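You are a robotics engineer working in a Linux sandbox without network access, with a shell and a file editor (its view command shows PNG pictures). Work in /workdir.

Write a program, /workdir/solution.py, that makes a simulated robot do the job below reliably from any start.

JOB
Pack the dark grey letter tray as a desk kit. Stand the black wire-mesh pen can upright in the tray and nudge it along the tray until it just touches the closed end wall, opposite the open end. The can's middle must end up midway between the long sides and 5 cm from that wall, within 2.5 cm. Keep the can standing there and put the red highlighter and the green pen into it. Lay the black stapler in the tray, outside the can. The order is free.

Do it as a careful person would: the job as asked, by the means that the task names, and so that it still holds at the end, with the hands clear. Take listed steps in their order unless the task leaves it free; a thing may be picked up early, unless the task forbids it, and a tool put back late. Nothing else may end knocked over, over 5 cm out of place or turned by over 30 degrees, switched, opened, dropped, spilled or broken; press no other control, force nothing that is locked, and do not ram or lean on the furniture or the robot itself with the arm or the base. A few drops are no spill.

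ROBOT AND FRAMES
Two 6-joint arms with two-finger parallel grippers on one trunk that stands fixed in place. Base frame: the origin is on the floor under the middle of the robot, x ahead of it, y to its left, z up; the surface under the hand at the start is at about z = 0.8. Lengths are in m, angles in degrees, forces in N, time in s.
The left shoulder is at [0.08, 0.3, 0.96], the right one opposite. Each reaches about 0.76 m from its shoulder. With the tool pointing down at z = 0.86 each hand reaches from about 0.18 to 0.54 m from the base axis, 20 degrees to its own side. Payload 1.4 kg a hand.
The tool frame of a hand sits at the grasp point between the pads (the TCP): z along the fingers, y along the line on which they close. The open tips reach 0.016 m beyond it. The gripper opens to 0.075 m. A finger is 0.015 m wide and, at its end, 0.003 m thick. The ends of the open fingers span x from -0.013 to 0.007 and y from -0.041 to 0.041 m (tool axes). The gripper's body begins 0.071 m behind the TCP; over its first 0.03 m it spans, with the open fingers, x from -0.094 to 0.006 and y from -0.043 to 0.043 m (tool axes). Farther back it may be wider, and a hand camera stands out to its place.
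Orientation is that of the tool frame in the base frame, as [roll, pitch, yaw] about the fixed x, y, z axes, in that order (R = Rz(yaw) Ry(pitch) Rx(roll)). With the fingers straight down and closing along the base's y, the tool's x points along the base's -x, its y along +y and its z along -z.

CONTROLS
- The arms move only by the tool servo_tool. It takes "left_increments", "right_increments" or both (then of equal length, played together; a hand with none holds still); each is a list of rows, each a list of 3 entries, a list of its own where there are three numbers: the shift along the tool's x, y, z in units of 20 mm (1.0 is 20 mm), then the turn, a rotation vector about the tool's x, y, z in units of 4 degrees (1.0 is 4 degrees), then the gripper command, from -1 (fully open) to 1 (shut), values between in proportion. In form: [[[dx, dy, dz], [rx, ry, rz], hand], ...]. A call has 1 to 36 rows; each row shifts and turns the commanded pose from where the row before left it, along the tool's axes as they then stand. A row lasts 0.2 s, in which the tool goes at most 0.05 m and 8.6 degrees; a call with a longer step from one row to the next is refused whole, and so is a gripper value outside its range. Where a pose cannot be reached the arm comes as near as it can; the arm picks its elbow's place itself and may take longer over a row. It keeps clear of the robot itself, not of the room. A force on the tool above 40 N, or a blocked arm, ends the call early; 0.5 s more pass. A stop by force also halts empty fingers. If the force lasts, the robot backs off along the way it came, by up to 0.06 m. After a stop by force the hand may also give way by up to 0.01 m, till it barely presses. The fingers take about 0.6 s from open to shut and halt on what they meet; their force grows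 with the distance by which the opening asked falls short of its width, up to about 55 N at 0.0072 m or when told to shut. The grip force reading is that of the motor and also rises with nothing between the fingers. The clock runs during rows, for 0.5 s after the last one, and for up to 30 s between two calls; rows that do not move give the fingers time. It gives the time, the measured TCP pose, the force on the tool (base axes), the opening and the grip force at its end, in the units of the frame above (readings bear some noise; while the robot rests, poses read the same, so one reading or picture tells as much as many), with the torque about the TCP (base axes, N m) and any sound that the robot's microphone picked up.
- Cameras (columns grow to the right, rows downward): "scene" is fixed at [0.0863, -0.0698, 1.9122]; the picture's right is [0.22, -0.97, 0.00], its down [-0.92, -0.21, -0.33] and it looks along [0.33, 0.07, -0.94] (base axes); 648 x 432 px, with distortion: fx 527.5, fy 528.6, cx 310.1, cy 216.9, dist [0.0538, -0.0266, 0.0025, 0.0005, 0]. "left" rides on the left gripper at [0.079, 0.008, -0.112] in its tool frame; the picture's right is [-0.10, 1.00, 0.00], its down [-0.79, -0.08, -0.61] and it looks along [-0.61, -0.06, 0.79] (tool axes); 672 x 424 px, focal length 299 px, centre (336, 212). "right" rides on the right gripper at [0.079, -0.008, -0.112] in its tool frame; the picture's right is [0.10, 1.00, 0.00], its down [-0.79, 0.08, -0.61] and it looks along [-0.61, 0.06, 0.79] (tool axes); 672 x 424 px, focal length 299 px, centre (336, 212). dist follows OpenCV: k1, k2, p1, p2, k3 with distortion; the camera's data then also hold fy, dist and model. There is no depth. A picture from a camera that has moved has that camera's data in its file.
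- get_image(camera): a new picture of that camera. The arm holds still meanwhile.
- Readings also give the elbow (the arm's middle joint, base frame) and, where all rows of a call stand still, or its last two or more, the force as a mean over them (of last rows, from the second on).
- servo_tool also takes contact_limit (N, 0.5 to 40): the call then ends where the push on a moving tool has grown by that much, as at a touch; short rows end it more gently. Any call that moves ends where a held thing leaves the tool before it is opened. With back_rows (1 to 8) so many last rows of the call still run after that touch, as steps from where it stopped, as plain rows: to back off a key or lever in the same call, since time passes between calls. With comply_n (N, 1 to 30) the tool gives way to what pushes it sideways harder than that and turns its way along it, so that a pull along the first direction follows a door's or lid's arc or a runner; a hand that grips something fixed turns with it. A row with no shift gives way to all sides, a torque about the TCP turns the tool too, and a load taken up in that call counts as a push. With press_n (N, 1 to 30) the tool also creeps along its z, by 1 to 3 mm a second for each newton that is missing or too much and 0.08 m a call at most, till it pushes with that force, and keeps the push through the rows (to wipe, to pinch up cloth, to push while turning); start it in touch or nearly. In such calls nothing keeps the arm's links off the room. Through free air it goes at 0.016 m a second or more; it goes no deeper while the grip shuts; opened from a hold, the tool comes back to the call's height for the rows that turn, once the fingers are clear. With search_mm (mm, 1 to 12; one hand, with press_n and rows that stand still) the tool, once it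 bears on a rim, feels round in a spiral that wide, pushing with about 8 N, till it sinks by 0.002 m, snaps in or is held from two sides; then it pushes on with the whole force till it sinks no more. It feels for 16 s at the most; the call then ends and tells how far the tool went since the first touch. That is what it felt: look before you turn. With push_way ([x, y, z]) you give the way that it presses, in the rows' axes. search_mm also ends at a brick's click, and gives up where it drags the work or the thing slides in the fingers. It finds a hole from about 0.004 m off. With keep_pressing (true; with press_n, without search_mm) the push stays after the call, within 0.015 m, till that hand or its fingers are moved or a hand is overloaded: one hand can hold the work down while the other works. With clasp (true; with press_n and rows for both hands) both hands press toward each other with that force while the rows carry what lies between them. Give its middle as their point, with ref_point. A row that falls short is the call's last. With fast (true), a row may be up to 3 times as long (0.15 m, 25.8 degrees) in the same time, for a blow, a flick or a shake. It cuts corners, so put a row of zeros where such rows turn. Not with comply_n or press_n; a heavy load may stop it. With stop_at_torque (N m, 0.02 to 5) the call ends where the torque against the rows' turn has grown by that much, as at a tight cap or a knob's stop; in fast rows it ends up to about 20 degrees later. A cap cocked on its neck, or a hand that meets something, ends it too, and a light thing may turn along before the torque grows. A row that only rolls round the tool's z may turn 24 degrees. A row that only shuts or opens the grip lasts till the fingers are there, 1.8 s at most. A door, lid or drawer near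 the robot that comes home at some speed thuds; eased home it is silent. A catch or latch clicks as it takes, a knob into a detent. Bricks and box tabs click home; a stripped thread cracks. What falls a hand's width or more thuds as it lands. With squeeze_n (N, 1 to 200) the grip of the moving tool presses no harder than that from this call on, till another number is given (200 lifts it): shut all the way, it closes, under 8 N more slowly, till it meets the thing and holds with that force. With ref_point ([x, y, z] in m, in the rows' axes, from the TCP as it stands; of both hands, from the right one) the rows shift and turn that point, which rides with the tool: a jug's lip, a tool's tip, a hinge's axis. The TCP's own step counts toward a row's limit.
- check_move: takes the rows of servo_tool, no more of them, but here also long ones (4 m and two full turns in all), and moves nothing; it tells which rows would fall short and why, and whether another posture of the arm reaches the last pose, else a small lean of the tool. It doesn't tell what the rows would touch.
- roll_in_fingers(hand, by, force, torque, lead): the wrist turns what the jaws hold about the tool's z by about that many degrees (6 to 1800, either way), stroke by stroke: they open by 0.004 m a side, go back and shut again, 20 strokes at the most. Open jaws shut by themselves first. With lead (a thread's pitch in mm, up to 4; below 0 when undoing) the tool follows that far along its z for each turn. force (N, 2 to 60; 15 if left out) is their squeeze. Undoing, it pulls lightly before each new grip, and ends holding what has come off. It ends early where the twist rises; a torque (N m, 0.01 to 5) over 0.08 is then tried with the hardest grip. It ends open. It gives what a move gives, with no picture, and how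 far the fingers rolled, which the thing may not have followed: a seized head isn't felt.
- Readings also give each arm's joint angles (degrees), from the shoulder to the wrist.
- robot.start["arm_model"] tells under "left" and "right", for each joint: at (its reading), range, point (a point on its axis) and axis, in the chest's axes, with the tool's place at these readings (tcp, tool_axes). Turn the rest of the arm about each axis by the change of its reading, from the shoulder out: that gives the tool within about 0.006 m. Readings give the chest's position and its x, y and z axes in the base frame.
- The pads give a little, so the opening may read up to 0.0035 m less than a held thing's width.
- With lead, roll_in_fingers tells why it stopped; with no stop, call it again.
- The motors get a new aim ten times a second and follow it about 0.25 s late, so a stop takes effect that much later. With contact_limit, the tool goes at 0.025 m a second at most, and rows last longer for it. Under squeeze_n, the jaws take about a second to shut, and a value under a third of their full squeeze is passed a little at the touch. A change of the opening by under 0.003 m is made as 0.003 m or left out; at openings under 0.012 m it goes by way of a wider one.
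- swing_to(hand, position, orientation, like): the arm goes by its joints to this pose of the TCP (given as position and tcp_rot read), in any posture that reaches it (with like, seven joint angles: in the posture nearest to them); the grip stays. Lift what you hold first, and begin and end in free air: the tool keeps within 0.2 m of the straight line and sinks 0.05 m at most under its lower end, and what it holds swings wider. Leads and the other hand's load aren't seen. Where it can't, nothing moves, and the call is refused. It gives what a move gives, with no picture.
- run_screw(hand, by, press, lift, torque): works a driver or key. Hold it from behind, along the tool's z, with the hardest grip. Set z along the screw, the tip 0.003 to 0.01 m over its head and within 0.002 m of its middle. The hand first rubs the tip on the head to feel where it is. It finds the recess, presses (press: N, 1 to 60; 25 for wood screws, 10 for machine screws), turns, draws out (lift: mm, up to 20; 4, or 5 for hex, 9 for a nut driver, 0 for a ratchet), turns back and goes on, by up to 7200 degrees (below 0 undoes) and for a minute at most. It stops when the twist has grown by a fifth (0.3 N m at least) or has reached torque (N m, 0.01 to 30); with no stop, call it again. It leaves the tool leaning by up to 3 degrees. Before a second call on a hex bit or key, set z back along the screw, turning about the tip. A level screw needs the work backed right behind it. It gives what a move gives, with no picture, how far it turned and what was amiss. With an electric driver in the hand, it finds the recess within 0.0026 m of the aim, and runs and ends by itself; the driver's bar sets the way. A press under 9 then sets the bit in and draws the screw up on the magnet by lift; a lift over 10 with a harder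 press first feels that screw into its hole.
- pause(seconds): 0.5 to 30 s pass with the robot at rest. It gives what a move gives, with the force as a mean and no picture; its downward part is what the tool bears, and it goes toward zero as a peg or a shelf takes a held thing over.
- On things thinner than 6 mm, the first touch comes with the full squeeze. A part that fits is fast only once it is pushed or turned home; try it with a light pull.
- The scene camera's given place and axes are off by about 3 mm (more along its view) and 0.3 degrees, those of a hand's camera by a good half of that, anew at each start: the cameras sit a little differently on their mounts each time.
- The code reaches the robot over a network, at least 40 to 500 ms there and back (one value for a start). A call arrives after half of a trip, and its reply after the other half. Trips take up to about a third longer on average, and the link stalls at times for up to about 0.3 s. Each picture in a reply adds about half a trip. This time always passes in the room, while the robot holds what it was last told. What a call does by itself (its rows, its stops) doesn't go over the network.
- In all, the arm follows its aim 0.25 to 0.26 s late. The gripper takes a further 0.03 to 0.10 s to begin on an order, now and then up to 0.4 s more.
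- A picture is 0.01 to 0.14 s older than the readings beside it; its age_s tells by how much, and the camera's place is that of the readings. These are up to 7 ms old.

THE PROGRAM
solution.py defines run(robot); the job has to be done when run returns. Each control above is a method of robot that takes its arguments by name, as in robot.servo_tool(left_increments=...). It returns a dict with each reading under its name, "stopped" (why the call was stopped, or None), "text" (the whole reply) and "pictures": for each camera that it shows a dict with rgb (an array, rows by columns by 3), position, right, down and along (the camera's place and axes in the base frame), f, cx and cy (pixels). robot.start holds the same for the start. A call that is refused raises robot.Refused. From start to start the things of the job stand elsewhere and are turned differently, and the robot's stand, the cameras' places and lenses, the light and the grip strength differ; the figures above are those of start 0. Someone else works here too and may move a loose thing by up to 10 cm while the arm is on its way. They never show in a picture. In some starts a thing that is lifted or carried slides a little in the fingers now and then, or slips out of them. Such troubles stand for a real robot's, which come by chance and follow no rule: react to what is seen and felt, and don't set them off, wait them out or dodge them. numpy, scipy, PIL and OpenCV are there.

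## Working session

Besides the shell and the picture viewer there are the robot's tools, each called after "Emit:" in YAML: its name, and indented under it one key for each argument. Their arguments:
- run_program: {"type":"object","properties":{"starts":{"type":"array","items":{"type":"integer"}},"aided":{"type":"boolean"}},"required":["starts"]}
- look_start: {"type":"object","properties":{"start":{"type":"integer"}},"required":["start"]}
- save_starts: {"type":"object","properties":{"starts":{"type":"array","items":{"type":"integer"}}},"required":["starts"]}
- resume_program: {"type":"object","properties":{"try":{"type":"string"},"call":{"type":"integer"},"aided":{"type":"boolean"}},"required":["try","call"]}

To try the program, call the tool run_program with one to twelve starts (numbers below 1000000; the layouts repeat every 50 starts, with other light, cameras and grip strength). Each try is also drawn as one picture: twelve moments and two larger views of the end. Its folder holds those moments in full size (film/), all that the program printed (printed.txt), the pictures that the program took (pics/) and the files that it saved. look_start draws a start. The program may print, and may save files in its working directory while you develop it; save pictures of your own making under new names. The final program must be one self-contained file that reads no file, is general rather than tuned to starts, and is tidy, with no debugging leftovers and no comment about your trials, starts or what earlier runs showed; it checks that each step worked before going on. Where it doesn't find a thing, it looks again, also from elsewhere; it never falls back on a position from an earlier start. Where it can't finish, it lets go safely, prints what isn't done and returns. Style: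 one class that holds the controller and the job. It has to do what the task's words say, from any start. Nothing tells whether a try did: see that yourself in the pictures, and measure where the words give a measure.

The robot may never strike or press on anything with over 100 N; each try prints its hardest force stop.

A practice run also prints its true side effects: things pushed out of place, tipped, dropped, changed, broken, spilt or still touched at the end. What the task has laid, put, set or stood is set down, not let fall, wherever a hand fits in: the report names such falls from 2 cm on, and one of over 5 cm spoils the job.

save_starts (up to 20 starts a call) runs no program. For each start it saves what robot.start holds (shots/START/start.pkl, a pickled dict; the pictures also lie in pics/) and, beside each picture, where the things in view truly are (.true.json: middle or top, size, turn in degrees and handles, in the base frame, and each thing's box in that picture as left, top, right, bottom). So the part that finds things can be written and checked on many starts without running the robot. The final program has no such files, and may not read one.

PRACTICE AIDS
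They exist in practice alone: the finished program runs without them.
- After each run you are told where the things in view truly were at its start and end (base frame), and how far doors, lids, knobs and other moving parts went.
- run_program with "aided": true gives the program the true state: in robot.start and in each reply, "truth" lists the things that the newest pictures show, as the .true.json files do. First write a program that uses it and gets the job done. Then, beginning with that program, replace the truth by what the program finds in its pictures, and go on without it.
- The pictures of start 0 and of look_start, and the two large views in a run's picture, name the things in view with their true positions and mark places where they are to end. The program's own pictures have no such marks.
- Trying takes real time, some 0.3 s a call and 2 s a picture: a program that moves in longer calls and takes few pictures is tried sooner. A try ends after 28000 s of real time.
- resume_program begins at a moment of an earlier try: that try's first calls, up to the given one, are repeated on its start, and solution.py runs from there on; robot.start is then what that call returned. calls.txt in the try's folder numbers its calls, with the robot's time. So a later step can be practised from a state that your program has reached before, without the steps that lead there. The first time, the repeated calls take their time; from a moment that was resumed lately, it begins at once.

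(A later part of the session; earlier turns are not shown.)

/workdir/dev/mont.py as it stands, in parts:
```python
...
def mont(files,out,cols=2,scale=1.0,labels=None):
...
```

```bash
cd /workdir && cat src/d_job.py src/e_tail.py
```

```text
    # ------------------------------------------------------------------ grasps and places

    def grasps(self, name):
        """Tool poses in the thing's frame, what each costs, and its cost if the thing is only set down again."""
        tip = DOWN @ pose(z=-FINGERTIP)
        if name == 'can':
            tilt, side = grid(np.arange(0, 73, 4.), [-1, 1])
            depth = np.interp(tilt, [0, 25, 45, 65, 72], [0.022, 0.025, 0.025, 0.018, 0.014])
            ahead = np.interp(tilt, [0, 25, 45, 65, 72], [-0.01, 0, 0.013, 0.024, 0.027])
            cost = ((tilt - 25) / 35) ** 2
            return pose(ahead, side * 0.037, CAN_HEIGHT - depth, pitch=-tilt) @ tip, cost
        length, width, _ = SIZES[name]
        if name == 'stapler':
            heading, along, lean = grid([0, 180], [-0.012, 0, 0.015, 0.03], [-20, -10, 0, 10, 20, 30, 38, 44, 49, 53, 57])
            height = np.interp(lean, [30, 53], [0.026, 0.034])
            cost = ((along - 0.004) / 0.03) ** 2 + (lean / 55) ** 2
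            return pose(yaw=heading) @ pose(along, 0, height, pitch=-lean) @ tip, cost
        heading, along, lean, aside = grid([0, 180], [length / 2 - 0.018, 0], [-24, -16, -8, 0, 12, 24, 36, 46], [-14, -7, 0, 7, 14])
        sine = np.abs(np.sin(np.radians([aside, lean])))
        depth = width / 2 - (width / 2 + 0.003) * sine[0] - 0.005 * sine[1]
        cost = (aside / (500 * width + 6)) ** 2 + (lean / 50) ** 2
        return pose(z=width / 2, yaw=heading, roll=aside) @ pose(along, 0, -depth, pitch=-lean) @ tip, cost

    def spun(self, arm, frames, turns):
        """Upright can frames at the same places, turned so that the hand comes from the arm's side, plus `turns`."""
        return shift(spot(frames)) @ pose(yaw=bearing(spot(frames) - arm.root) + turns)

    def rate_stands(self, arm, name, frames, grasps, width, held):
        """Cost [grasp, frame] of taking or setting down a thing that stands at the frames, and the tool poses."""
        turns = np.arange(-48, 49, 12.)[:, None, None] if name == 'can' else np.zeros((1, 1, 1))
        tools = (self.spun(arm, frames, turns) if name == 'can' else frames[None, None]) @ grasps[:, None]
        cost = self.rate(arm, tools, width, ('table', 'floor', name), name if held else None, grasps[:, None],
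                         (0, 0, HANDLING[name].lift))
        best = cost.argmin(0)[None]
        return np.take_along_axis(cost, best, 0)[0], np.take_along_axis(tools, best[..., None, None], 0)[0]

    def rate_insertions(self, arm, name, grasps, count):
        """Cost [grasp, try] of holding a pen in the can with its tip on the bottom, the tool poses and the ways out."""
        length, width, _ = SIZES[name]
        can = spot(self.things['can'])
        ends = apply(inv(grasps), [[-length / 2, 0, width / 2], [length / 2, 0, width / 2]])
        tip = ends[np.arange(len(ends)), ends[..., 0].argmax(1)]
        down = (2 * tip - ends.sum(1)) / length
        upright = pose(pitch=-np.degrees(np.arctan2(down[:, 0], down[:, 2]))) @ DOWN @ shift(-(tip - 0.045 * down))
        turn, pitch, roll = np.random.default_rng(1).normal(0, [20, 10, 6], (min(count, 150), 3)).T
        middle = can + [0, 0, CAN_FLOOR + 0.049]
        tools = pose(*middle, bearing(can - arm.root) + turn, pitch, roll) @ upright[:, None]
        ways = -(tools[..., :3, :3] @ down[:, None, :, None])[..., 0]
        cost = self.rate(arm, tools, HANDLING[name].release, ('pens', 'floor', 'table'), way=0.115 * ways)
        return cost + (np.degrees(np.arccos(ways[..., 2].clip(-1, 1))) / 18) ** 2, tools, 0.115 * ways

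    def rate_goals(self, arm, name, grasps, count):
        """Cost [grasp, try] of bringing a thing to where the job wants it, the tool poses and the ways out."""
        if name in PENS:
            return self.rate_insertions(arm, name, grasps, count)
        if name == 'can':
            frames, extra = self.can_stands
        else:
            x, y, yaw, hover = np.random.default_rng(1).uniform([-0.13, -0.085, 0, -0.03], [0.13, 0.085, 360, 0.03], (10 * count, 4)).T
            hover = np.maximum(hover, 0)
            frames = pose(x, y, TRAY_FLOOR, yaw)
            centres, radius = self.balls(name)
            gap = self.distance(apply(self.things['tray'] @ frames, centres), ('table', 'floor', name)).min(1) - radius
            inside = (np.abs(apply(frames, centres)[..., :2]) < TRAY_INSIDE).all((1, 2))
            keep = inside & (gap > 0.008)
            frames, extra = (pose(z=hover) @ frames)[keep], (np.maximum(1 - gap / 0.04, 0) ** 2 + 200 * hover + (hover > 0))[keep]
        cost, tools = self.rate_stands(arm, name, self.things['tray'] @ frames, grasps, HANDLING[name].release, True)
        return cost + extra, tools, np.broadcast_to([0, 0, HANDLING[name].lift], cost.shape + (3,))

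    def free_stands(self, name, count):
        """Frames on bare table, among the job's things, where a thing can wait for a new grasp."""
        x, y, yaw = self.random.uniform([self.front, -0.25, 0], [0.62, 0.3, 360], (40 * count, 3)).T
        frames = pose(x, y, TABLE, yaw)
        centres, radius = self.balls(name)
        points = apply(frames, centres)
        gap = self.distance(points, ('table', name)).min(1) - radius
        good = (gap > 0.03) & (points[..., 0].min(1) > self.front) & (self.from_clutter(points).min(1) > radius + 0.03)
        reach = np.max([norm((spot(frames) - arm.root)[:, :2], axis=1) for arm in self.arms], 0)
        order = np.argsort(reach + self.random.uniform(0, 0.12, len(reach)))
        return frames[order[good[order]][:count]]

    def plan(self, name):
        """The arm to take a thing, its grasps with their further costs, and a place to wait if one move won't do."""
        grasps, own = self.grasps(name)
        handling = HANDLING[name]
        if name == 'can':
            self.can_stands = self.rate_can_stands()
        takes = [own + self.rate_stands(arm, name, self.things[name][None], grasps, handling.opening, False)[0][:, 0]
                 for arm in self.arms]
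        for count in (40, 600):
            goals = [self.rate_goals(arm, name, grasps, count)[0].min(1, initial=np.inf) for arm in self.arms]
            totals = [(take + goal).min() for take, goal in zip(takes, goals)]
            if min(totals) < 2 or name != 'stapler':
                break
        side = int(np.argmin(totals))
        cost, plan = totals[side], Record(arm=self.arms[side], grasps=grasps, further=own + goals[side], stand=None)
        if cost > 3:
            stands = self.free_stands(name, 30 if name == 'can' else 250)
            rates = [self.rate_stands(arm, name, stands, grasps, handling.opening, False)[0] for arm in self.arms]
            second = np.min([((own + goal)[:, None] + rate).min(0) for goal, rate in zip(goals, rates)], 0)
            for arm, take, rate in zip(self.arms, takes, rates):
                both = (take[:, None] + rate).min(0) + second + 1.5
                if both.min(initial=np.inf) < cost:
                    best = both.argmin()
                    cost, plan = both[best], Record(arm=arm, grasps=grasps, further=own + rate[:, best], stand=stands[best])
        if cost > 1.5 * UNFIT:
            raise RuntimeError('found no way to move the ' + name)
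        plan.cost = cost
        return plan

    # ------------------------------------------------------------------ steps

    def approach(self, arm, tool, way):
        """Goes to the free end of the way to a tool pose and returns the run of poses down to it."""
        run = self.way_out(arm, tool, way)[::-1]
        self.travel(arm, self.inverse(arm, run[0]))
        return run

    def descend(self, arm, run, press):
        """Follows a run down, steadies the hand on the way and ends `press` beyond its last pose."""
        self.slide(arm, run[:9])
        self.settle(arm)
        self.slide(arm, np.concatenate([run[9:], [pose(z=-press) @ run[-1]]]), 0.008)
        return spot(self.forward(arm, self.measure(arm)))[2] - spot(run[-1])[2]

    def pick(self, name, plan):
        """Looks at a thing from close by, takes it and lifts it."""
        arm, handling = plan.arm, HANDLING[name]
        arm.width = handling.opening
        for _ in range(4):
            cost, tools = self.rate_stands(arm, name, self.things[name][None], plan.grasps, arm.width, False)
            cost = cost[:, 0] + plan.further + norm(self.inverse(arm, tools[:, 0]) - arm.angles, axis=1) / 150
            best = cost.argmin()
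            if cost[best] > 1.5 * UNFIT:
                raise RuntimeError('the %s is out of reach now' % name)
            run = self.way_out(arm, tools[best, 0], [0, 0, handling.lift])[::-1]
            near = norm(spot(run[0]) - spot(self.forward(arm, arm.angles))) < 0.02
            self.travel(arm, self.inverse(arm, run[0]))
            if near:
                break
            self.inspect(arm, name)
        short = self.descend(arm, run, 0.003 if name in PENS else 0)
        if short > 0.009:
            raise RuntimeError('the fingers met something on the way to the ' + name)
        opening = self.jaws(arm, 0, squeeze_n=handling.squeeze)
        low, high = (0.0012, 0.02) if name == 'can' else (SIZES[name][1] - 0.006, SIZES[name][1] + 0.007)
        if not low < opening < high:
            self.jaws(arm, handling.opening)
            raise RuntimeError('the fingers missed the %s (opening %.4f)' % (name, opening))
        grasp = pose(z=short) @ plan.grasps[best]
        arm.load = Record(name=name, grasp=grasp, opening=opening, taken=run[-1])
        self.withdraw(arm, [0, 0, handling.lift])
        self.check_load(arm)

    def check_load(self, arm):
        if self.reading[arm.name + '_opening'] < 0.3 * arm.load.opening:
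            name, arm.load = arm.load.name, None
            raise RuntimeError('the %s slipped out of the fingers' % name)

    def release(self, arm, way):
        name = arm.load.name
        self.things[name] = self.forward(arm, self.measure(arm)) @ inv(arm.load.grasp)
        arm.load = None
        self.jaws(arm, HANDLING[name].release)
        self.withdraw(arm, way)

    def put(self, arm, stand):
        """Sets the load down at its goal, or on the given stand."""
        name, grasp = arm.load.name, arm.load.grasp[None]
        if stand is None:
            cost, tools, ways = self.rate_goals(arm, name, grasp, 1500)
        else:
            cost, tools = self.rate_stands(arm, name, stand[None], grasp, HANDLING[name].release, True)
            ways = np.array([[[0, 0, HANDLING[name].lift]]])
        if cost.min(initial=np.inf) > UNFIT:
            raise RuntimeError('found no way to set the %s down' % name)
        best = cost[0].argmin()
        run = self.approach(arm, tools[0, best], ways[0, best])
        self.check_load(arm)
        inserting = stand is None and name in PENS
        if inserting:
            self.settle(arm)
        self.descend(arm, run, 0.002 if inserting else 0.004)
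        self.release(arm, 0.6 * ways[0, best] if inserting else ways[0, best])

    def move(self, name):
        """Carries a thing to its goal, or to a place from where that can be done."""
        plan = self.plan(name)
        if not plan.arm.calibrated:
            self.calibrate(plan.arm)
        self.pick(name, plan)
        self.put(plan.arm, plan.stand)
        if plan.stand is None:
            self.packed.add(name)

    def rate_pushers(self, arm, frame, length, settings):
        """Costs and poses of hands behind the can, in a frame under the can with x along the push.

        Each row of `settings` holds tilt, swing, roll, opening and height of the tips. A good hand meets
        the can at two places, which keeps it on course, and meets it low and squarely.
        """
        tilt, swing, roll, width, height = settings.T
        heading = bearing(spot(frame) - arm.root) - bearing(frame[:3, 0]) - swing / 3
        tools = pose(0, 0, height, heading, -tilt, swing) @ DOWN @ pose(z=-FINGERTIP, yaw=roll)
        cost = np.full(len(tools), np.inf)
        near = np.flatnonzero(self.leeway(arm, self.inverse(arm, frame @ pose(x=-0.035) @ tools)) > -3)
        ahead, aside, up = np.moveaxis(apply(tools[near], self.finger_points(width[near], 20)), -1, 0).astype(np.float32)

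        def contact(lateral, top=CAN_HEIGHT):
            """Where along the push the can's middle is when the hand meets it, and how high they meet."""
            chord = CAN_RADIUS ** 2 - (aside - np.reshape(lateral, (-1, 1)).astype(np.float32)) ** 2
            middle = np.where((chord > 0) & (up < top), ahead + np.sqrt(np.abs(chord)), -1)
            return middle.max(1), up[np.arange(len(up)), middle.argmax(1)]

        laterals = np.arange(-0.032, 0.033, 0.002)
        curve = np.array([contact(lateral)[0] for lateral in laterals])
        guide = np.minimum(curve[:-8], curve[8:]) - curve[4:-4]
        lateral, guide = laterals[4:-4][guide.argmax(0)], guide.max(0)
        middle, level = contact(lateral)
        ramp = (contact(lateral, CAN_HEIGHT + 0.005)[0] - contact(lateral, CAN_HEIGHT - 0.005)[0]) / 0.01
        missed = np.maximum(contact(lateral - 0.008, CAN_HEIGHT - 0.005)[0], -0.1), np.maximum(contact(lateral + 0.008, CAN_HEIGHT - 0.005)[0], -0.1)
        ramp = np.maximum(ramp, (middle - np.minimum(*missed)) / 0.005)
        good = (guide > 0.0006) & (guide < 0.006) & (ramp < 2.2) & (np.abs(middle) < 0.1)
        tools[near] = pose(-middle, -lateral) @ tools[near]
        near = near[good]
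        cost[near] = (0.6 * ramp ** 2 + (level / 0.09) ** 2 + np.maximum(1 - guide / 0.0025, 0) ** 2)[good]
        cost[near] += self.rate(arm, frame @ pose(x=-RUN_UP) @ tools[near], width[near], ('can', 'pens', 'table')) / 2
        cost[near] += self.rate(arm, frame @ pose(x=length) @ tools[near], width[near], ('can', 'pens', 'table'))
        return cost, tools

    def plan_push(self, start, overshoot):
        """The best hand to push a can from `start` to the closed end: cost, arm, its first pose, opening and way."""
        end = apply(self.things['tray'], [[CAN_AT_WALL + overshoot, 0, TRAY_FLOOR]])[0]
        frame, length = pose(*start[:2], end[2], bearing(end - start)), norm((end - start)[:2])
        low, high = np.array([[0, -55, -112, 0.025, 0.03], [85, 55, 112, 0.06, CAN_HEIGHT - 0.008]])
        believed, self.things['can'] = self.things['can'], frame
        options = []
        for arm in self.arms:
            settings = self.random.uniform(low, high, (4000, 5))
            for spread in (0.1, 0.05, 0.025, 0):
                cost, tools = self.rate_pushers(arm, frame, length, settings)
                best = np.argsort(cost)[:12]
                options.append(Record(cost=cost[best[0]], arm=arm, tool=frame @ tools[best[0]],
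                                      width=settings[best[0], 3], way=frame[:3, 0], length=length))
                settings = np.clip(self.random.normal(np.tile(settings[best], (30, 1)), spread * (high - low)), low, high)
        self.things['can'] = believed
        return min(options, key=lambda option: option.cost)

    def rate_can_stands(self):
        """Places in the tray from which the can may be nudged home, and the cost of each nudge."""
        frames, costs = [], []
        for slant, length in ((0, 0.068), (0, 0.05), (30, 0.068), (-30, 0.068), (52, 0.072), (-52, 0.072)):
            frames.append(pose(CAN_AT_WALL, 0, TRAY_FLOOR, slant) @ pose(-length))
            push = self.plan_push(spot(self.things['tray'] @ frames[-1]), 0.004)
            costs.append(push.cost + (slant / 35) ** 2 + 0.5 * (length < 0.06))
        return np.array(frames), np.array(costs) - min(costs)

    def nudge(self):
        """Pushes the standing can along the tray until it meets the closed end."""
        push = self.plan_push(spot(self.things['can']), 0.004 + 0.003 * min(self.nudges, 3))
        if push.cost > UNFIT:
            raise RuntimeError('found no way to nudge the can')
        if not push.arm.calibrated:
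            return self.calibrate(push.arm)
        arm, arm.width = push.arm, push.width
        self.nudge_plan = push
        lift = [0, 0, TABLE + CAN_HEIGHT + 0.05 - spot(push.tool)[2]]
        run = self.approach(arm, shift(-RUN_UP * push.way) @ push.tool, lift)
        if self.descend(arm, run, 0) > 0.009:
            raise RuntimeError('the fingers met something beside the can')
        self.settle(arm)
        self.slide(arm, shift(np.outer(np.linspace(-RUN_UP, push.length, 20), push.way)) @ push.tool, 0.004)
        self.settle(arm)
        self.nudges += 1
        self.things['can'] = shift(push.length * push.way) @ self.things['can']
        self.withdraw(arm, -0.012 * push.way)
        self.withdraw(arm, lift)

    # ------------------------------------------------------------------ the job

    def in_tray(self, name):
        """Where a thing is in the tray's frame."""
        return spot(inv(self.things['tray']) @ self.things[name])

    def survey(self):
        for arm in self.arms:
            self.park(arm)
        view = self.look()
        for name in LOOKS:
            fits = self.search(view, name)
            if not fits:
                raise RuntimeError('the %s was not found' % name)
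            self.things[name] = fits[0].frame
        self.after_survey(view)

    def after_survey(self, view):
        if self.front is None:
            self.front = min(spot(self.things[name])[0] for name in SIZES)
            self.map_clutter(view)

    def next_step(self):
        """The first step that is still open, or None."""
        x, y, _ = self.in_tray('can')
        if abs(x) > TRAY_INSIDE[0] or abs(y) > TRAY_INSIDE[1]:
            return 'can'
        if not self.nudges or x < CAN_AT_WALL - 0.004 or abs(y) > 0.014:
            return 'nudge'
        return next((name for name in ('stapler',) + PENS if name not in self.packed), None)

    def recover(self):
        for arm in self.arms:
            if arm.load:
                self.release(arm, [0, 0, 0.08])

    def run(self):
        step = 'everything'
        for _ in range(8):
            try:
                self.survey()
                step = self.next_step()
                if step is None:
                    print('The desk kit is packed.')
                    return
                if step == 'nudge':
                    self.nudge()
                else:
                    self.move(step)
            except RuntimeError as trouble:
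                print('Trouble:', trouble)
                self.recover()
        print('Not done:', step)


def run(robot):
    DeskKit(robot).run()
```

```bash
cd /workdir && cat dev/debug.py dev/load.py dev/mock.py dev/ed.py dev/build.sh dev/s6.py dev/s1.py dev/s4.py; ls runs v | head -100
```

```text
import pickle, traceback, time as _time
NAMES = {'can': 'pen pot', 'highlighter': 'highlighter', 'pen': 'pen', 'stapler': 'stapler'}
np.set_printoptions(suppress=True, linewidth=200, precision=3)
LOG = open('log.txt', 'w')


def say(*a):
    print(*a, file=LOG, flush=True)


class Tap:
    def __init__(s, robot):
        s.r, s.start, s.truth, s.calls, s.last, s.time = robot, robot.start, {}, 0, None, 0
        s.held = None
        s.note(robot.start)

    def note(s, reply):
        s.last = reply
        s.time = reply.get('time', s.time)
        for t in reply.get('truth', []):
            old = s.truth.get(t['name'])
            s.truth[t['name']] = t
            if old and t['name'] != s.held and t['name'] not in ('stapler arm', 'top letter tray'):
                a, b = [np.array(v.get('centre', v.get('top'))) for v in (old, t)]
                if norm(a - b) > 0.0018:
                    say('      MOVED #%d' % s.calls, t['name'], a, '->', b, 'yaw', old.get('yaw'), t.get('yaw'), 'tilt', t.get('tilt'))
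        return reply

    def __getattr__(s, name):
        def call(**k):
            s.calls += 1
            return s.note(getattr(s.r, name)(**k))
        return call


class Debug(DeskKit):
    USE_TRUTH = True

    def __init__(s, robot):
        s.data, s.moves = [], []
        DeskKit.__init__(s, Tap(robot))

    def true(s):
        T, out = s.robot.truth, {}
        t = T.get('letter tray') or T.get('top letter tray')
        if t:
            c = t.get('centre', t.get('top'))
            out['tray'] = pose(c[0], c[1], 0.8, t['yaw'] + 90)
        for n, k in NAMES.items():
            if k in T:
                out[n] = pose(*T[k]['centre'][:2], T[k]['foot_top_z'][0], T[k]['yaw'])
        return out

    def tell(s, name):
        t = s.robot.truth.get(NAMES.get(name, 'letter tray'))
        return t and {k: v for k, v in t.items() if k not in ('name', 'size')}

    def err(s, name, frame):
        T = s.true()
        if name not in T:
            return '?'
        return '%s %+.0f' % (((spot(frame) - spot(T[name])) * 1e3).round(), bearing((inv(T[name]) @ frame)[:3, 0]))

    def look(s, arm=None):
        view = DeskKit.look(s, arm)
        cam = arm.name if arm else 'scene'
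        s.data.append(dict(cam=cam, call=s.robot.calls, pic=s.robot.last['pictures'][cam], truth=dict(s.robot.truth), reading={k: v for k, v in s.reading.items() if k not in ('pictures', 'truth', 'text')},
                           things=dict(s.things), packed=set(s.packed), scene_error=s.scene_error, tag=traceback.extract_stack()[-2].name,
                           arms=[dict(offset=a.offset.copy(), mount=a.mount.copy(), load=a.load and dict(vars(a.load))) for a in s.arms]))
        return view

    def command(s, arm, rows, **k):
        s.robot.held = arm.load and NAMES[arm.load.name]
        try:
            DeskKit.command(s, arm, rows, **k)
        except RuntimeError:
            say('   STOP', s.reading['text'][:500].replace('\n', ' | '))
            raise
        m, w = s.forward(arm, s.measure(arm)), s.forward(arm, arm.angles)
        s.moves.append(dict(arm=arm.name, call=s.robot.calls, aim=s.inverse(arm, arm.aim), got=s.inverse(arm, s.read_tool(arm)), slack=arm.slack.copy(), lag=arm.lag.copy(), want=arm.angles - arm.offset, rows=len(rows),
                            tag=[f.name for f in traceback.extract_stack()[-2:-6:-1]], load=arm.load and dict(vars(arm.load)), truth=dict(s.robot.truth), joints=s.reading[arm.name + '_joint angles'], force=s.reading[arm.name + '_contact_force']))
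        o = '   #%d t%.0f %s %s n%d at %s e%s a%.1f F%s w%.4f' % (s.robot.calls, s.robot.time, arm.name[0], '<'.join(f.name for f in traceback.extract_stack()[-2:-5:-1] if f.name not in ('follow', 'slide')), len(rows), spot(m), ((spot(m) - spot(w)) * 1e3).round(),
                                                  np.degrees(Rotation.from_matrix((inv(w) @ m)[:3, :3]).magnitude()), np.round(s.reading[arm.name + '_contact_force']), s.reading[arm.name + '_opening'])
        if arm.load and NAMES[arm.load.name] in s.robot.truth:
            n = arm.load.name
            t = s.robot.truth[NAMES[n]]
            c = apply(m @ inv(arm.load.grasp), [[0, 0, {'can': 0.049, 'stapler': 0.016, 'pen': 0.005, 'highlighter': 0.0085}[n]]])[0]
            o += ' held-err %s tilt %s foot %s' % (((c - t['centre']) * 1e3).round(), t.get('tilt'), t['foot_top_z'][0])
        extra = s.reading['text'].split('time:')[0].strip()
        say(o, extra[:200] if extra not in ('', 'done') else '')

    def solve_calibration(s):
        DeskKit.solve_calibration(s)
        say(' calib', [(a.offset.round(1), (a.mount * 1e3).round(1)) for a in s.arms], 'tray', s.err('tray', s.things['tray']))

    def inspect(s, arm, name):
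        before = s.things[name]
        try:
            DeskKit.inspect(s, arm, name)
        finally:
            say(' inspect', name, 'before', s.err(name, before), 'after', s.err(name, s.things[name]))

    def refine(s, view, name, frame, reach, turn, pull=0.002):
        fit = DeskKit.refine(s, view, name, frame, reach, turn, pull)
        if pull:
            say('  refine', name, '%.2f seen %.2f' % (fit.score, fit.seen), s.err(name, fit.frame))
        return fit

    def plan(s, name):
        p = DeskKit.plan(s, name)
        say('PLAN', name, p.arm.name, round(p.cost, 1), 'stand', None if p.stand is None else spot(p.stand))
        return p

    def nudge(s):
        say('NUDGE from', s.in_tray('can'))
        DeskKit.nudge(s)
        p = getattr(s, 'nudge_plan', None)
        if p:
            say(' push', p.arm.name, round(p.cost, 1), 'w %.3f' % p.width, s.inverse(p.arm, p.tool).round(), spot(p.tool))

    def release(s, arm, way):
        n = arm.load.name
        say(' release', n, s.tell(n))
        DeskKit.release(s, arm, way)
        say(' released', n, s.tell(n))
        s.look(arm)

    def survey(s):
        if not s.USE_TRUTH:
            DeskKit.survey(s)
        else:
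            for arm in s.arms:
                s.park(arm)
            view = s.look()
            T = s.true()
            for name in LOOKS:
                if name in PENS and name in s.packed:
                    continue
                fits = s.search(view, name)
                ok = fits and norm(spot(fits[0].frame) - spot(T[name])) < 0.016 and (name != 'tray' or fits[0].frame[:3, 0] @ T[name][:3, 0] > 0.9)
                say(' see', name, fits and ('%.2f' % fits[0].score, s.err(name, fits[0].frame)), '' if ok else 'WRONG')
                s.things[name] = pose(z=T[name][2, 3] - TABLE) @ fits[0].frame if ok else T[name]
            s.after_survey(view)
        T = s.true()
        say('SURVEY', {n: s.tell(n) for n in NAMES}, 'tray', s.tell('tray'), 'can in tray', spot(inv(T['tray']) @ T['can']) if 'can' in T and 'tray' in T else '')


def run(robot):
    job = Debug(robot)
    try:
        job.run()
    except Exception:
        say(traceback.format_exc())
        print(traceback.format_exc()[-600:])
    finally:
        pickle.dump((job.data, {k: v for k, v in robot.start.items()}, job.moves), open('data.pkl', 'wb'))
import sys,pickle,glob,time;sys.path.insert(0,'/workdir/dev')
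exec(''.join(open('/workdir/src/'+f).read() for f in('a_head.py','b_motion.py','c_vision.py','d_job.py','e_tail.py')))
from mont import mont
np.set_printoptions(suppress=True,linewidth=200,precision=3)
NAMES={'can':'pen pot','highlighter':'highlighter','pen':'pen','stapler':'stapler'}
def true_things(T):
    out={}
    t=T.get('letter tray') or T.get('top letter tray')
    if t: c=t.get('centre',t.get('top'));out['tray']=pose(c[0],c[1],0.8,t['yaw']+90)
    for n,k in NAMES.items():
        if k in T: c=T[k]['centre'];out[n]=pose(c[0],c[1],T[k]['foot_top_z'][0],T[k]['yaw'])
    return out
def load(run):
    data,start=pickle.load(open(glob.glob(f'/workdir/runs/{run}/data.pkl')[0],'rb'))[:2]
    return data,start
def restore(start,d,kit=None,calib=True):
    """A DeskKit in the state of record d and the view."""
    r=Record(start=start,get_image=lambda camera:{'pictures':{camera:d['pic']}})
    s=kit or DeskKit(r);s.robot=r
    s.reading=d['reading'];s.things=dict(d['things']);s.packed=set(d['packed'])
    for a,v in zip(s.arms,d['arms']):
        if calib: a.offset=v['offset'].copy()
        a.load=v['load'] and Record(**v['load']);a.angles=s.measure(a)
    arm={'left':s.arms[0],'right':s.arms[1]}.get(d['cam'])
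    return s,arm,s.look(arm)
def image(d,gain=1.0,gamma=1.0):
    p=d['pic'];rgb=p['rgb']
    if 'dist' in p:
        K,I=[np.array([[p['f'],0,p['cx']],[0,fy,p['cy']],[0,0,1]]) for fy in (p.get('fy',p['f']),p['f'])]
        rgb=cv2.remap(rgb,*cv2.initUndistortRectifyMap(K,np.array(p['dist'],float),None,I,rgb.shape[1::-1],cv2.CV_32FC1),cv2.INTER_CUBIC)
    return np.ascontiguousarray((255*((rgb[...,::-1]/255.*gain).clip(0,1))**gamma).astype(np.uint8))
def draw(s,im,view,name,frame,col,k=1):
    px=s.trace(view,s.outlines[name],frame[None])[0][0]
    for p in px:
        if np.abs(p).max()<3000: cv2.circle(im,tuple(np.round((p+0.5)*k-0.5).astype(int)),1,col,-1)
import sys,time,pickle;sys.path.insert(0,'dev')
from tab import truth,start
exec(''.join(open('src/'+f).read() for f in('a_head.py','b_motion.py','c_vision.py','d_job.py','e_tail.py')))
np.set_printoptions(suppress=True,linewidth=200,precision=3)
NAMES={'can':'pen pot','highlighter':'highlighter','pen':'pen','stapler':'stapler'}
def true_things(T):
    out={}
    t=T.get('top letter tray') or T.get('letter tray')
    if t: c=t.get('centre',t.get('top'));out['tray']=pose(c[0],c[1],0.8,t['yaw']+90)
    for n,k in NAMES.items():
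        if k in T: c=T[k]['centre'];out[n]=pose(c[0],c[1],T[k]['foot_top_z'][0],T[k]['yaw'])
    return out
class Mock(DeskKit):
    def command(s,arm,rows,**k): s.rows+=len(rows);pass
    def measure(s,arm): return arm.angles.copy() if hasattr(arm,'angles') else DeskKit.measure(s,arm)
    def jaws(s,arm,w,**k): arm.width=w;return 0.006 if s.cur=='can' else SIZES[s.cur][1]
    def check_load(s,arm): pass
    def inspect(s,arm,name): pass
    def calibrate(s,arm): arm.calibrated=True
    def follow(s,arm,path,pace=0.025):
        s.paths.append((arm.name,np.vstack([arm.angles,path]),arm.width));DeskKit.follow(s,arm,path,pace)
def job(i,things=None):
    st=start(i%40);s=Mock(Record(start=st,get_image=lambda camera:st));s.rows=0;s.paths=[];s.things=things or true_things(truth(i));o=f'{i:2d} '
    s.front=min(spot(s.things[n])[0] for n in SIZES)
    s.map_clutter(s.look())
    t0=time.time()
    for a in s.arms: a.calibrated=True
    try:
        for a in s.arms: s.park(a)
        for n in('can','nudge','stapler','highlighter','pen'):
            s.cur=n
            if n=='nudge':
                s.nudge();p=s.nudge_plan;o+=f'|nudge {p.arm.name[0]} {p.cost:.1f} w{p.width*1e3:.0f} h{p.tool[2,3]*1e3-804:.0f} t{np.degrees(np.arccos(-p.tool[2,2])):.0f} a{bearing(s.things["tray"][:3,:3].T@p.way):.0f} l{p.length*1e3:.0f}'
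                s.things['can']=s.things['tray']@pose(CAN_AT_WALL,0,TRAY_FLOOR)
                for a in s.arms: s.park(a)
                continue
            o+='|'+n[:3]
            for k in range(4):
                p=s.plan(n);o+=f' {p.arm.name[0]}{p.cost:.1f}';s.pick(n,p);g=p.arm.load.grasp
                o+=f'({np.degrees(np.arccos(-g[2,2])):.0f})';s.put(p.arm,p.stand)
                if p.stand is None: s.packed.add(n)
                s.park(p.arm)
                if p.stand is None: break
            else: o+=' LOOP'
    except RuntimeError as e: o+=' FAIL '+str(e)
    print(o,f'rows {s.rows} t {time.time()-t0:.0f}',flush=True)
    return s
if __name__=='__main__':
    for i in map(int,sys.argv[1:]): job(i)
def rep(f,a,b):
    s=open(f).read();assert s.count(a)==1,(a,s.count(a));open(f,'w').write(s.replace(a,b))
def cut(f,a,b,new):
    s=open(f).read();i=s.index(a);j=s.index(b,i) if b else len(s);open(f,'w').write(s[:i]+new+s[j:])
H='src/a_head.py';M='src/b_motion.py';V='src/c_vision.py';J='src/d_job.py';T='src/e_tail.py'
#!/bin/sh
cd /workdir; cat src/a_head.py src/b_motion.py src/c_vision.py src/d_job.py src/e_tail.py > solution.py
[ "$1" = debug ] && cat dev/debug.py >> solution.py
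python3 -c "import ast;ast.parse(open('solution.py').read())"; wc -l solution.py
from load import *
import os
out=[]
for f in sorted(sum([glob.glob(f'runs/{a}/data.pkl') for a in sys.argv[1:]],[])):
    run=f.split('/')[1];data,start=load(run);s=None;last={};print('==',run)
    ims=[];lab=[]
    for d in data:
        if d['cam']=='scene': continue
        s,arm,v=restore(start,d,s,calib=s is None)
        if arm.name in last and norm(last[arm.name]-v.angles)<4: continue
        last[arm.name]=v.angles
        s.things={n:fr for n,fr in true_things(d['truth']).items() if n=='tray' or d['truth'][NAMES[n]].get('tilt',0)<5}
        T=dict(s.things);t0=time.time()
        before=s.forward(arm,s.measure(arm));o0=arm.offset.copy()
        fits=s.sight(arm,v)
        after=s.forward(arm,s.measure(arm));raw=s.forward(arm,v.angles)
        print(d['call'],arm.name[0],d['tag'][:3],v.angles.round().astype(int),'off',arm.offset.round(1),'jump',((spot(after)-spot(before))*1e3).round(),'tot',((spot(after)-spot(raw))*1e3).round(),' '.join('%s %.2f/%.1f'%(n[:3],x.score,x.seen) for n,x in fits.items()))
        out.append((run,arm.name,v.angles,arm.offset.copy(),arm.doubt.copy()))
        im=image(d,1,0.6)
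        for n,fr in T.items(): draw(s,im,v,n,fr,(0,0,255))
        ims.append(im);lab.append(f"#{d['call']}")
    mont(ims,f'v/{run}.png',3,0.7,lab)
from load import *
ims=[];lab=[]
for run,tags in [(a.split(':')[0],a.split(':')[1].split(',')) for a in sys.argv[1:]]:
    data,start=load(run)
    for d in data:
        if d['tag'] in tags or str(d['call']) in tags:
            s,arm,v=restore(start,d);im=image(d,1,0.6)
            im[v.hidden>0]=(im[v.hidden>0]*0.8+[40,0,0]).astype(np.uint8)
            for n,f in s.things.items(): draw(s,im,v,n,f,(0,0,255))
            ims.append(im);lab.append(f"{run} #{d['call']} {d['tag']}")
mont(ims[:6],'v/m.png',2,1.0,lab);print(len(ims))
from load import *
ims=[];lab=[]
for run,calls in [(a.split(':')[0],a.split(':')[1].split(',')) for a in sys.argv[1:]]:
    data,start=load(run)
    for d in data:
        if str(d['call']) in calls or d['tag'] in calls:
            ims.append(image(d,1,0.55));lab.append(f"{run} #{d['call']} {d['tag']}")
mont(ims[:6],'v/m.png',2,1.0,lab);print(len(ims),lab)
runs:
003_start0
004_start11
005_start0
006_start1
006_start17
006_start21
007_start0
007_start1
007_start17
007_start3
008_start17
008_start21
008_start28
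008_start8

v:
007_start0.png
007_start1.png
007_start3.png
008_start17.png
008_start21.png
008_start28.png
008_start8.png
a.png
b.png
edges.pkl
h1.png
h17.png
h21.png
m.png
m1.txt
m2.txt
```

View /workdir/start0/pics/000_scene.png

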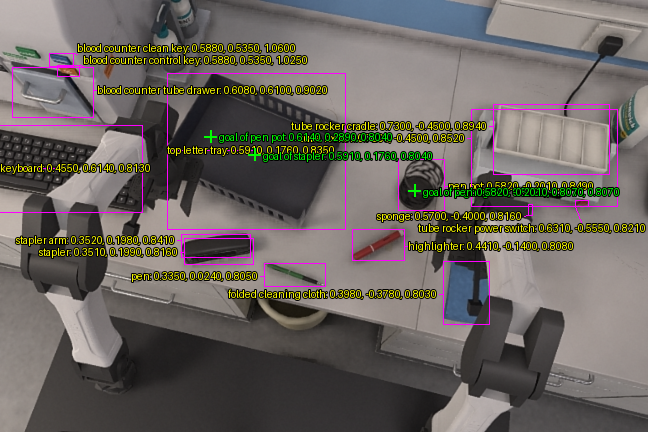

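View /workdir/v/007_start0.png

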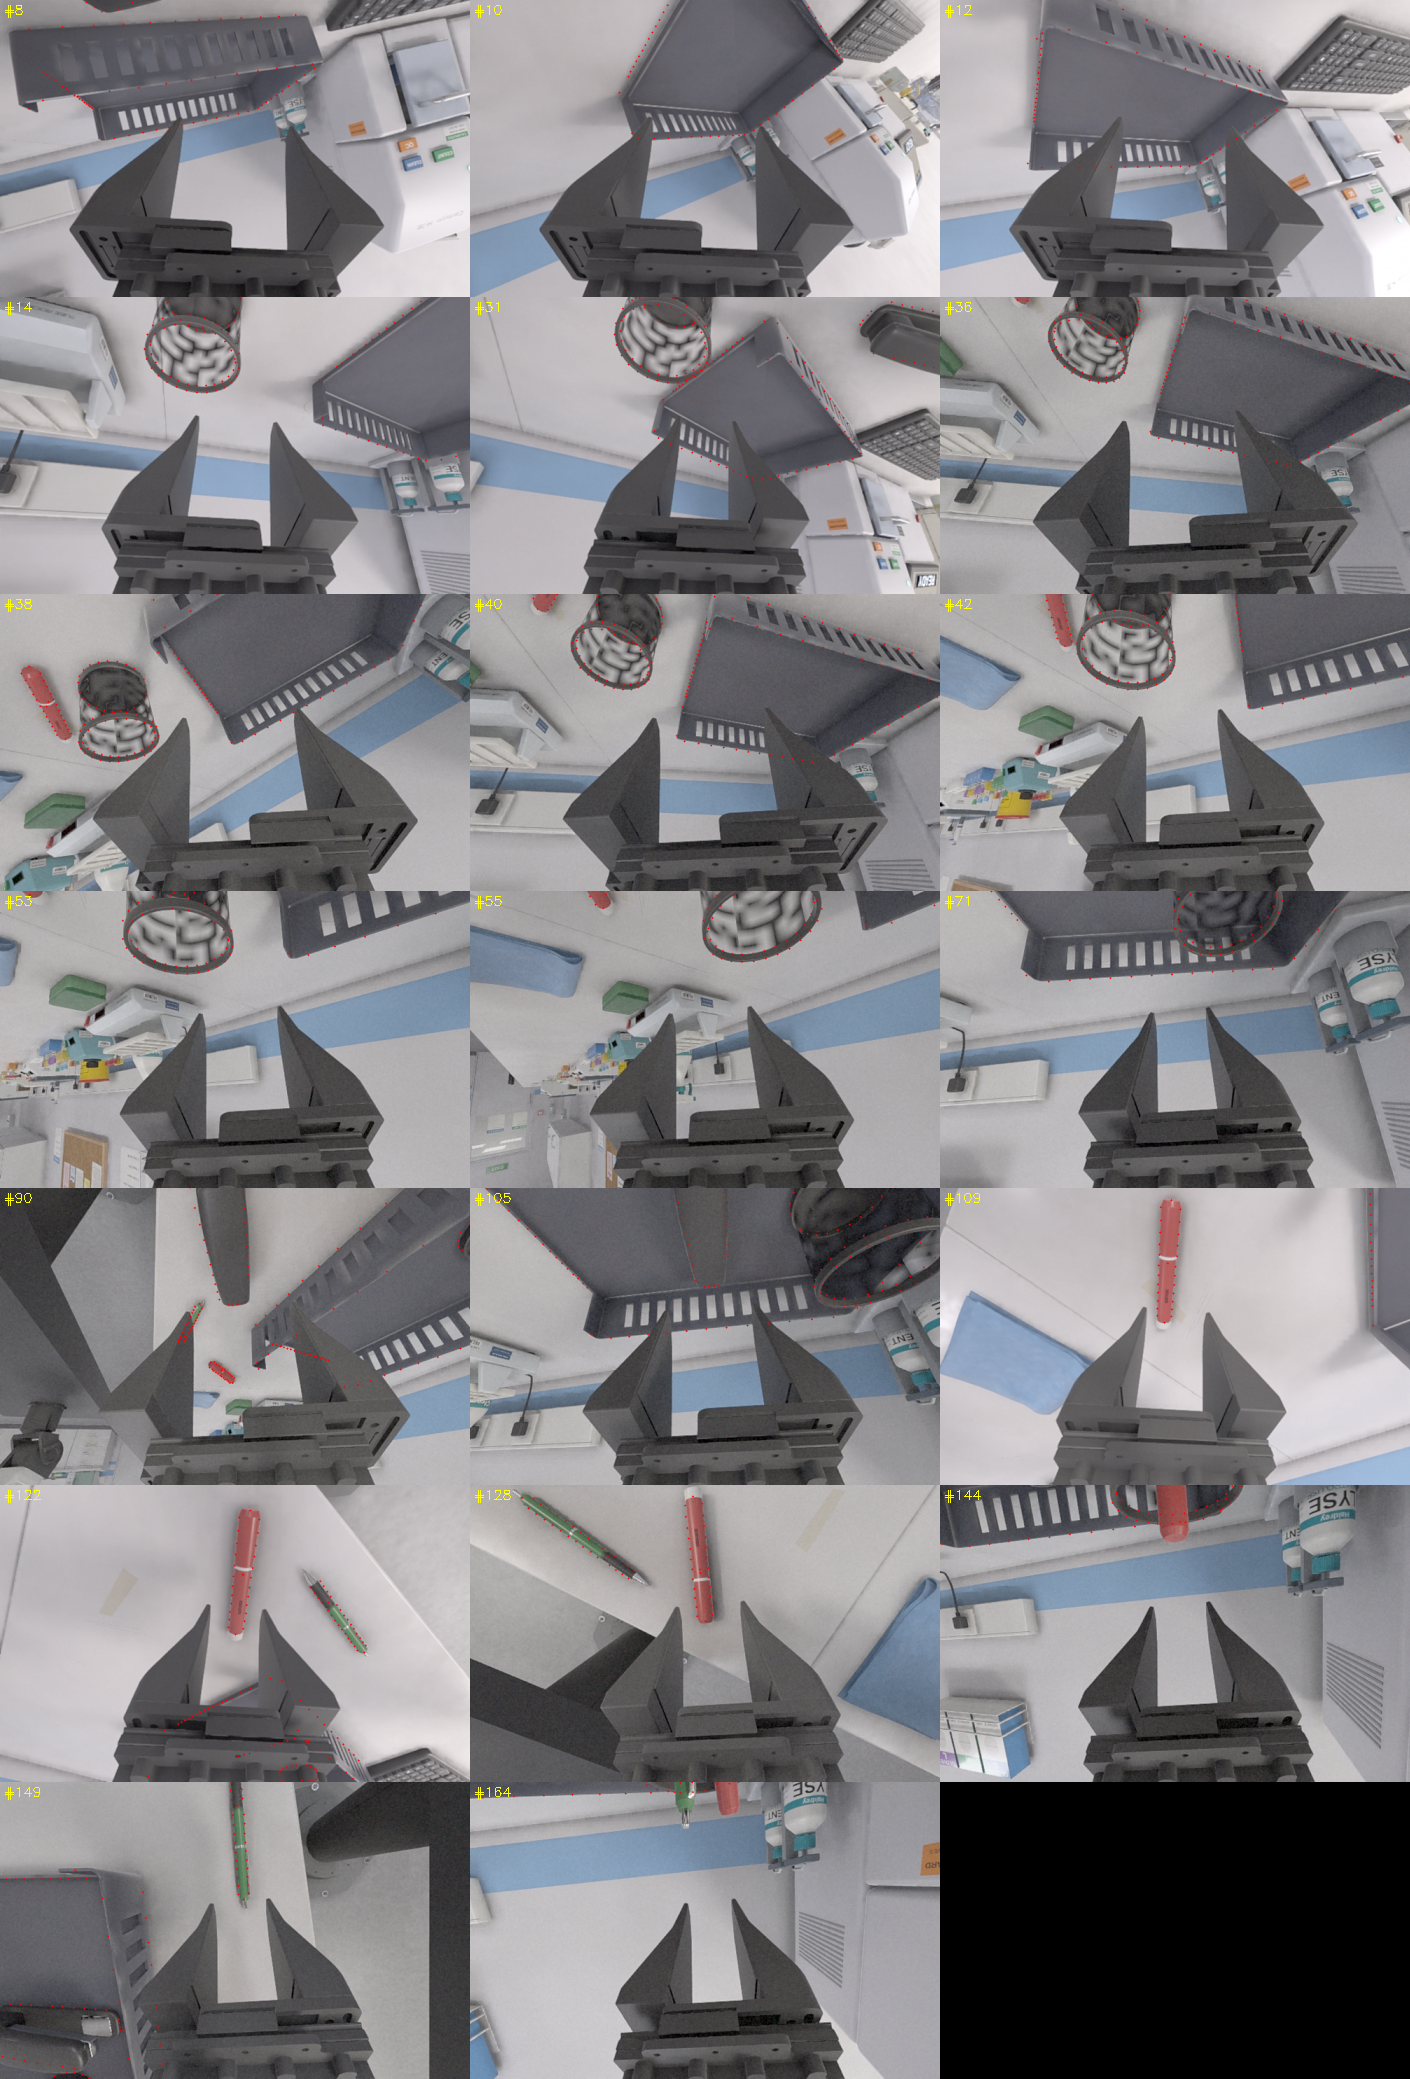

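```bash
cd /workdir && sed -n '/def viewpoints/,$p' src_v1/c_vision.py | sed -n '22,200p'
```

```text
    def sight_tray(self, arm):
        """Measures the tray's edges in the hand camera and keeps them for the calibration."""
        view, tray, outline = self.look(arm), self.things['tray'], self.outlines['tray']
        spread = OFFSET_SPREAD * (0.5 if any(sighting.arm is arm for sighting in self.sightings) else 1)

        def seen_at(changes):
            return view.pose @ inv(self.camera_pose(arm, view, arm.offset + changes, arm.mount)) @ tray

        def score(changes, gap):
            return self.match(view, 'tray', seen_at(changes), gap)[0] - 0.003 * ((changes / spread) ** 2).sum(1)

        frames = seen_at(np.array([self.climb(score, spread, (16, 8, 4, 2), 240, 6) for _ in range(3)]))
        fits, seen = self.match(view, 'tray', frames, 2.5)
        if fits.max() < 0.2 + 0.2 * seen[fits.argmax()] or seen[fits.argmax()] < 0.4:
            return False
        pixels, normal, _, outermost = [part[0] for part in self.trace(view, outline, frames[[fits.argmax()]])]
        steps = np.arange(-5, 5.1, 0.5)
        profile = self.sample(view, pixels[:, None] + steps[:, None] * normal[:, None], DARK)
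        rise = profile[:, 4:] - profile[:, :-4]
        good = np.isfinite(rise).all(1) & (np.nan_to_num(rise).max(1) > 0.15)
        weight = np.maximum(rise[good] - 0.6 * rise[good].max(1, keepdims=True), 0)
        edges = (pixels * normal).sum(1)[good] + weight @ steps[2:-2] / weight.sum(1)
        points = apply(inv(self.scene_error) @ tray, outline.points[np.arange(len(good)), outermost][good])
        self.sightings.append(Record(arm=arm, view=view, points=points, normal=normal[good], edges=edges))
        return True

    def solve_calibration(self):
        """Fits the joints' offsets, the cameras' mounts and the scene camera's error to all sightings of the tray."""
        pivot = shift(self.sightings[0].points.mean(0))
        spread = np.r_[np.tile(np.r_[OFFSET_SPREAD, 0.0017, 0.0017, 0.003], 2), 0.005, 0.005, 0.4]

        def unpack(scaled):
            values = scaled * spread
            return values[:9], values[9:18], pivot @ pose(values[18], values[19], 0, values[20]) @ inv(pivot)

        def misses(scaled, tolerance):
            *per_arm, scene = unpack(scaled)
            rows = [scaled]
            for sighting in self.sightings:
                values = per_arm[sighting.arm is self.arms[1]]
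                camera = self.camera_pose(sighting.arm, sighting.view, values[:6], values[6:])
                miss = (self.project(sighting.view, apply(scene, sighting.points), camera) * sighting.normal).sum(1) - sighting.edges
                rows.append(miss / (1 + (miss / tolerance) ** 2) ** 0.35 / 1.5)
            return np.concatenate(rows)

        scaled = np.zeros(len(spread))
        for tolerance in (20, 1):
            scaled = least_squares(misses, scaled, args=(tolerance,), max_nfev=20).x
        *per_arm, scene = unpack(scaled)
        for arm, values in zip(self.arms, per_arm):
            arm.angles = arm.angles + values[:6] - arm.offset
            arm.offset, arm.mount = values[:6], values[6:]
        self.things = {name: scene @ inv(self.scene_error) @ frame for name, frame in self.things.items()}
        self.scene_error = scene

    def calibrate(self, arm):
        """Shows the tray to a hand camera from several postures to learn where the hand truly is."""
        arm.width = FULL_OPENING
        angles, shown, distance = self.viewpoints(arm, apply(self.things['tray'], self.outlines['tray'].points[::3, 1]))
        used, good = [], 0
        while good < 3 and len(used) < 6:
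            novelty = np.min([norm((angles - before) * [2, 1, 1, 1, 1, 0.5], axis=1) for before in used], 0) if used else 0
            used.append(angles[np.argmax(shown - distance + np.minimum(novelty, 70) / 100)])
            self.travel(arm, used[-1])
            if self.sight_tray(arm):
                good += 1
                self.solve_calibration()
        arm.calibrated = good > 0

    def inspect(self, arm, name):
        """Corrects a thing's place by the hand camera, just before taking it."""
        view, frame = self.look(arm), self.things[name]
        fit = self.refine(view, name, frame, 0.007, 3)
        if fit.score < LOOKS[name].sure or fit.seen < 0.25:
            raise RuntimeError('the %s is not where it was' % name)
        self.things[name] = fit.frame
```

```bash
cd /workdir && cat dev/tab.py dev/t9.py dev/mont.py; python3 -c "
import sys;sys.path.insert(0,'dev')
import cv2
from mont import mont
mont([cv2.imread(f'shots/{i}/pics/000_scene.png') for i in (2,20,37,9)],'v/m.png',2,1.0,['2','20','37','9'])"
```

```text
import json,pickle,numpy as np,glob
def truth(i):
    T={}
    for c in ('scene','left','right'):
        for t in json.load(open(f'/workdir/shots/{i}/pics/000_{c}.true.json'))['things']:
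            T.setdefault(t['name'],t)
    return T
def start(i): return pickle.load(open(f'/workdir/shots/{i}/start.pkl','rb'))
if __name__=='__main__':
  names=set()
  for i in range(40):
    T=truth(i); names|=set(T)
    s=start(i)
    o=f'{i:2d} '
    for n in ('top letter tray','pen pot','highlighter','pen','stapler','keyboard','tube rocker'):
        if n in T: t=T[n]; o+=f"{n[:4]} {t['centre'][0]:.3f},{t['centre'][1]:+.3f},{t['yaw']:+4.0f} | "
        else: o+=n[:4]+' ------------------ | '
    p=s['pictures']['scene']
    print(o,np.round(p['position'],2),p['f'],p['rgb'].shape[:2])
  print(names)
  for n in ('top letter tray','pen pot','highlighter','pen','stapler'):
    print(n,set((tuple(truth(i)[n]['size']),tuple(truth(i)[n]['foot_top_z'])) for i in range(40) if n in truth(i)))
import sys;sys.path.insert(0,'dev')
from mock import *
for i in map(int,sys.argv[1:]):
    st=start(i);s=DeskKit(Record(start=st,get_image=lambda camera:st));v=s.look();T=true_things(truth(i));o=f'{i:2d} ';t0=time.time()
    for n in LOOKS:
        r=s.search(v,n)
        if not r: o+=n[:3]+' none | ';continue
        d=inv(T[n])@r[0].frame;e=(spot(r[0].frame)-spot(T[n]))*1e3
        alt=[x.fit for x in r[1:] if norm(spot(x.frame)-spot(r[0].frame))>0.03 or (n=='tray' and x.frame[:3,0]@r[0].frame[:3,0]<0.9)]
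        o+=f"{n[:3]} {e[0]:+4.0f},{e[1]:+4.0f},{bearing(d[:3,0])*(n!='can'):+4.0f} {r[0].score:.2f}{'*' if r[0].seen<0.7 else ' '}/{max(alt+[0]):.2f}|"
    print(o,f'{time.time()-t0:.1f}',flush=True)
import sys,cv2,numpy as np
def mont(files,out,cols=2,scale=1.0,labels=None):
    ims=[]
    for i,f in enumerate(files):
        im=cv2.imread(f) if isinstance(f,str) else f
        im=cv2.resize(im,None,fx=scale,fy=scale,interpolation=cv2.INTER_AREA if scale<1 else cv2.INTER_CUBIC)
        l=labels[i] if labels else (f[-34:] if isinstance(f,str) else str(i))
        cv2.putText(im,l,(4,14),0,0.45,(0,255,255),1)
        ims.append(im)
    h=max(i.shape[0] for i in ims);w=max(i.shape[1] for i in ims)
    rows=(len(ims)+cols-1)//cols
    M=np.zeros((rows*h,cols*w,3),np.uint8)
    for k,i in enumerate(ims):
        M[k//cols*h:k//cols*h+i.shape[0],k%cols*w:k%cols*w+i.shape[1]]=i
    cv2.imwrite(out,M)
if __name__=='__main__':
    mont(sys.argv[4:],sys.argv[1],int(sys.argv[2]),float(sys.argv[3]))
```

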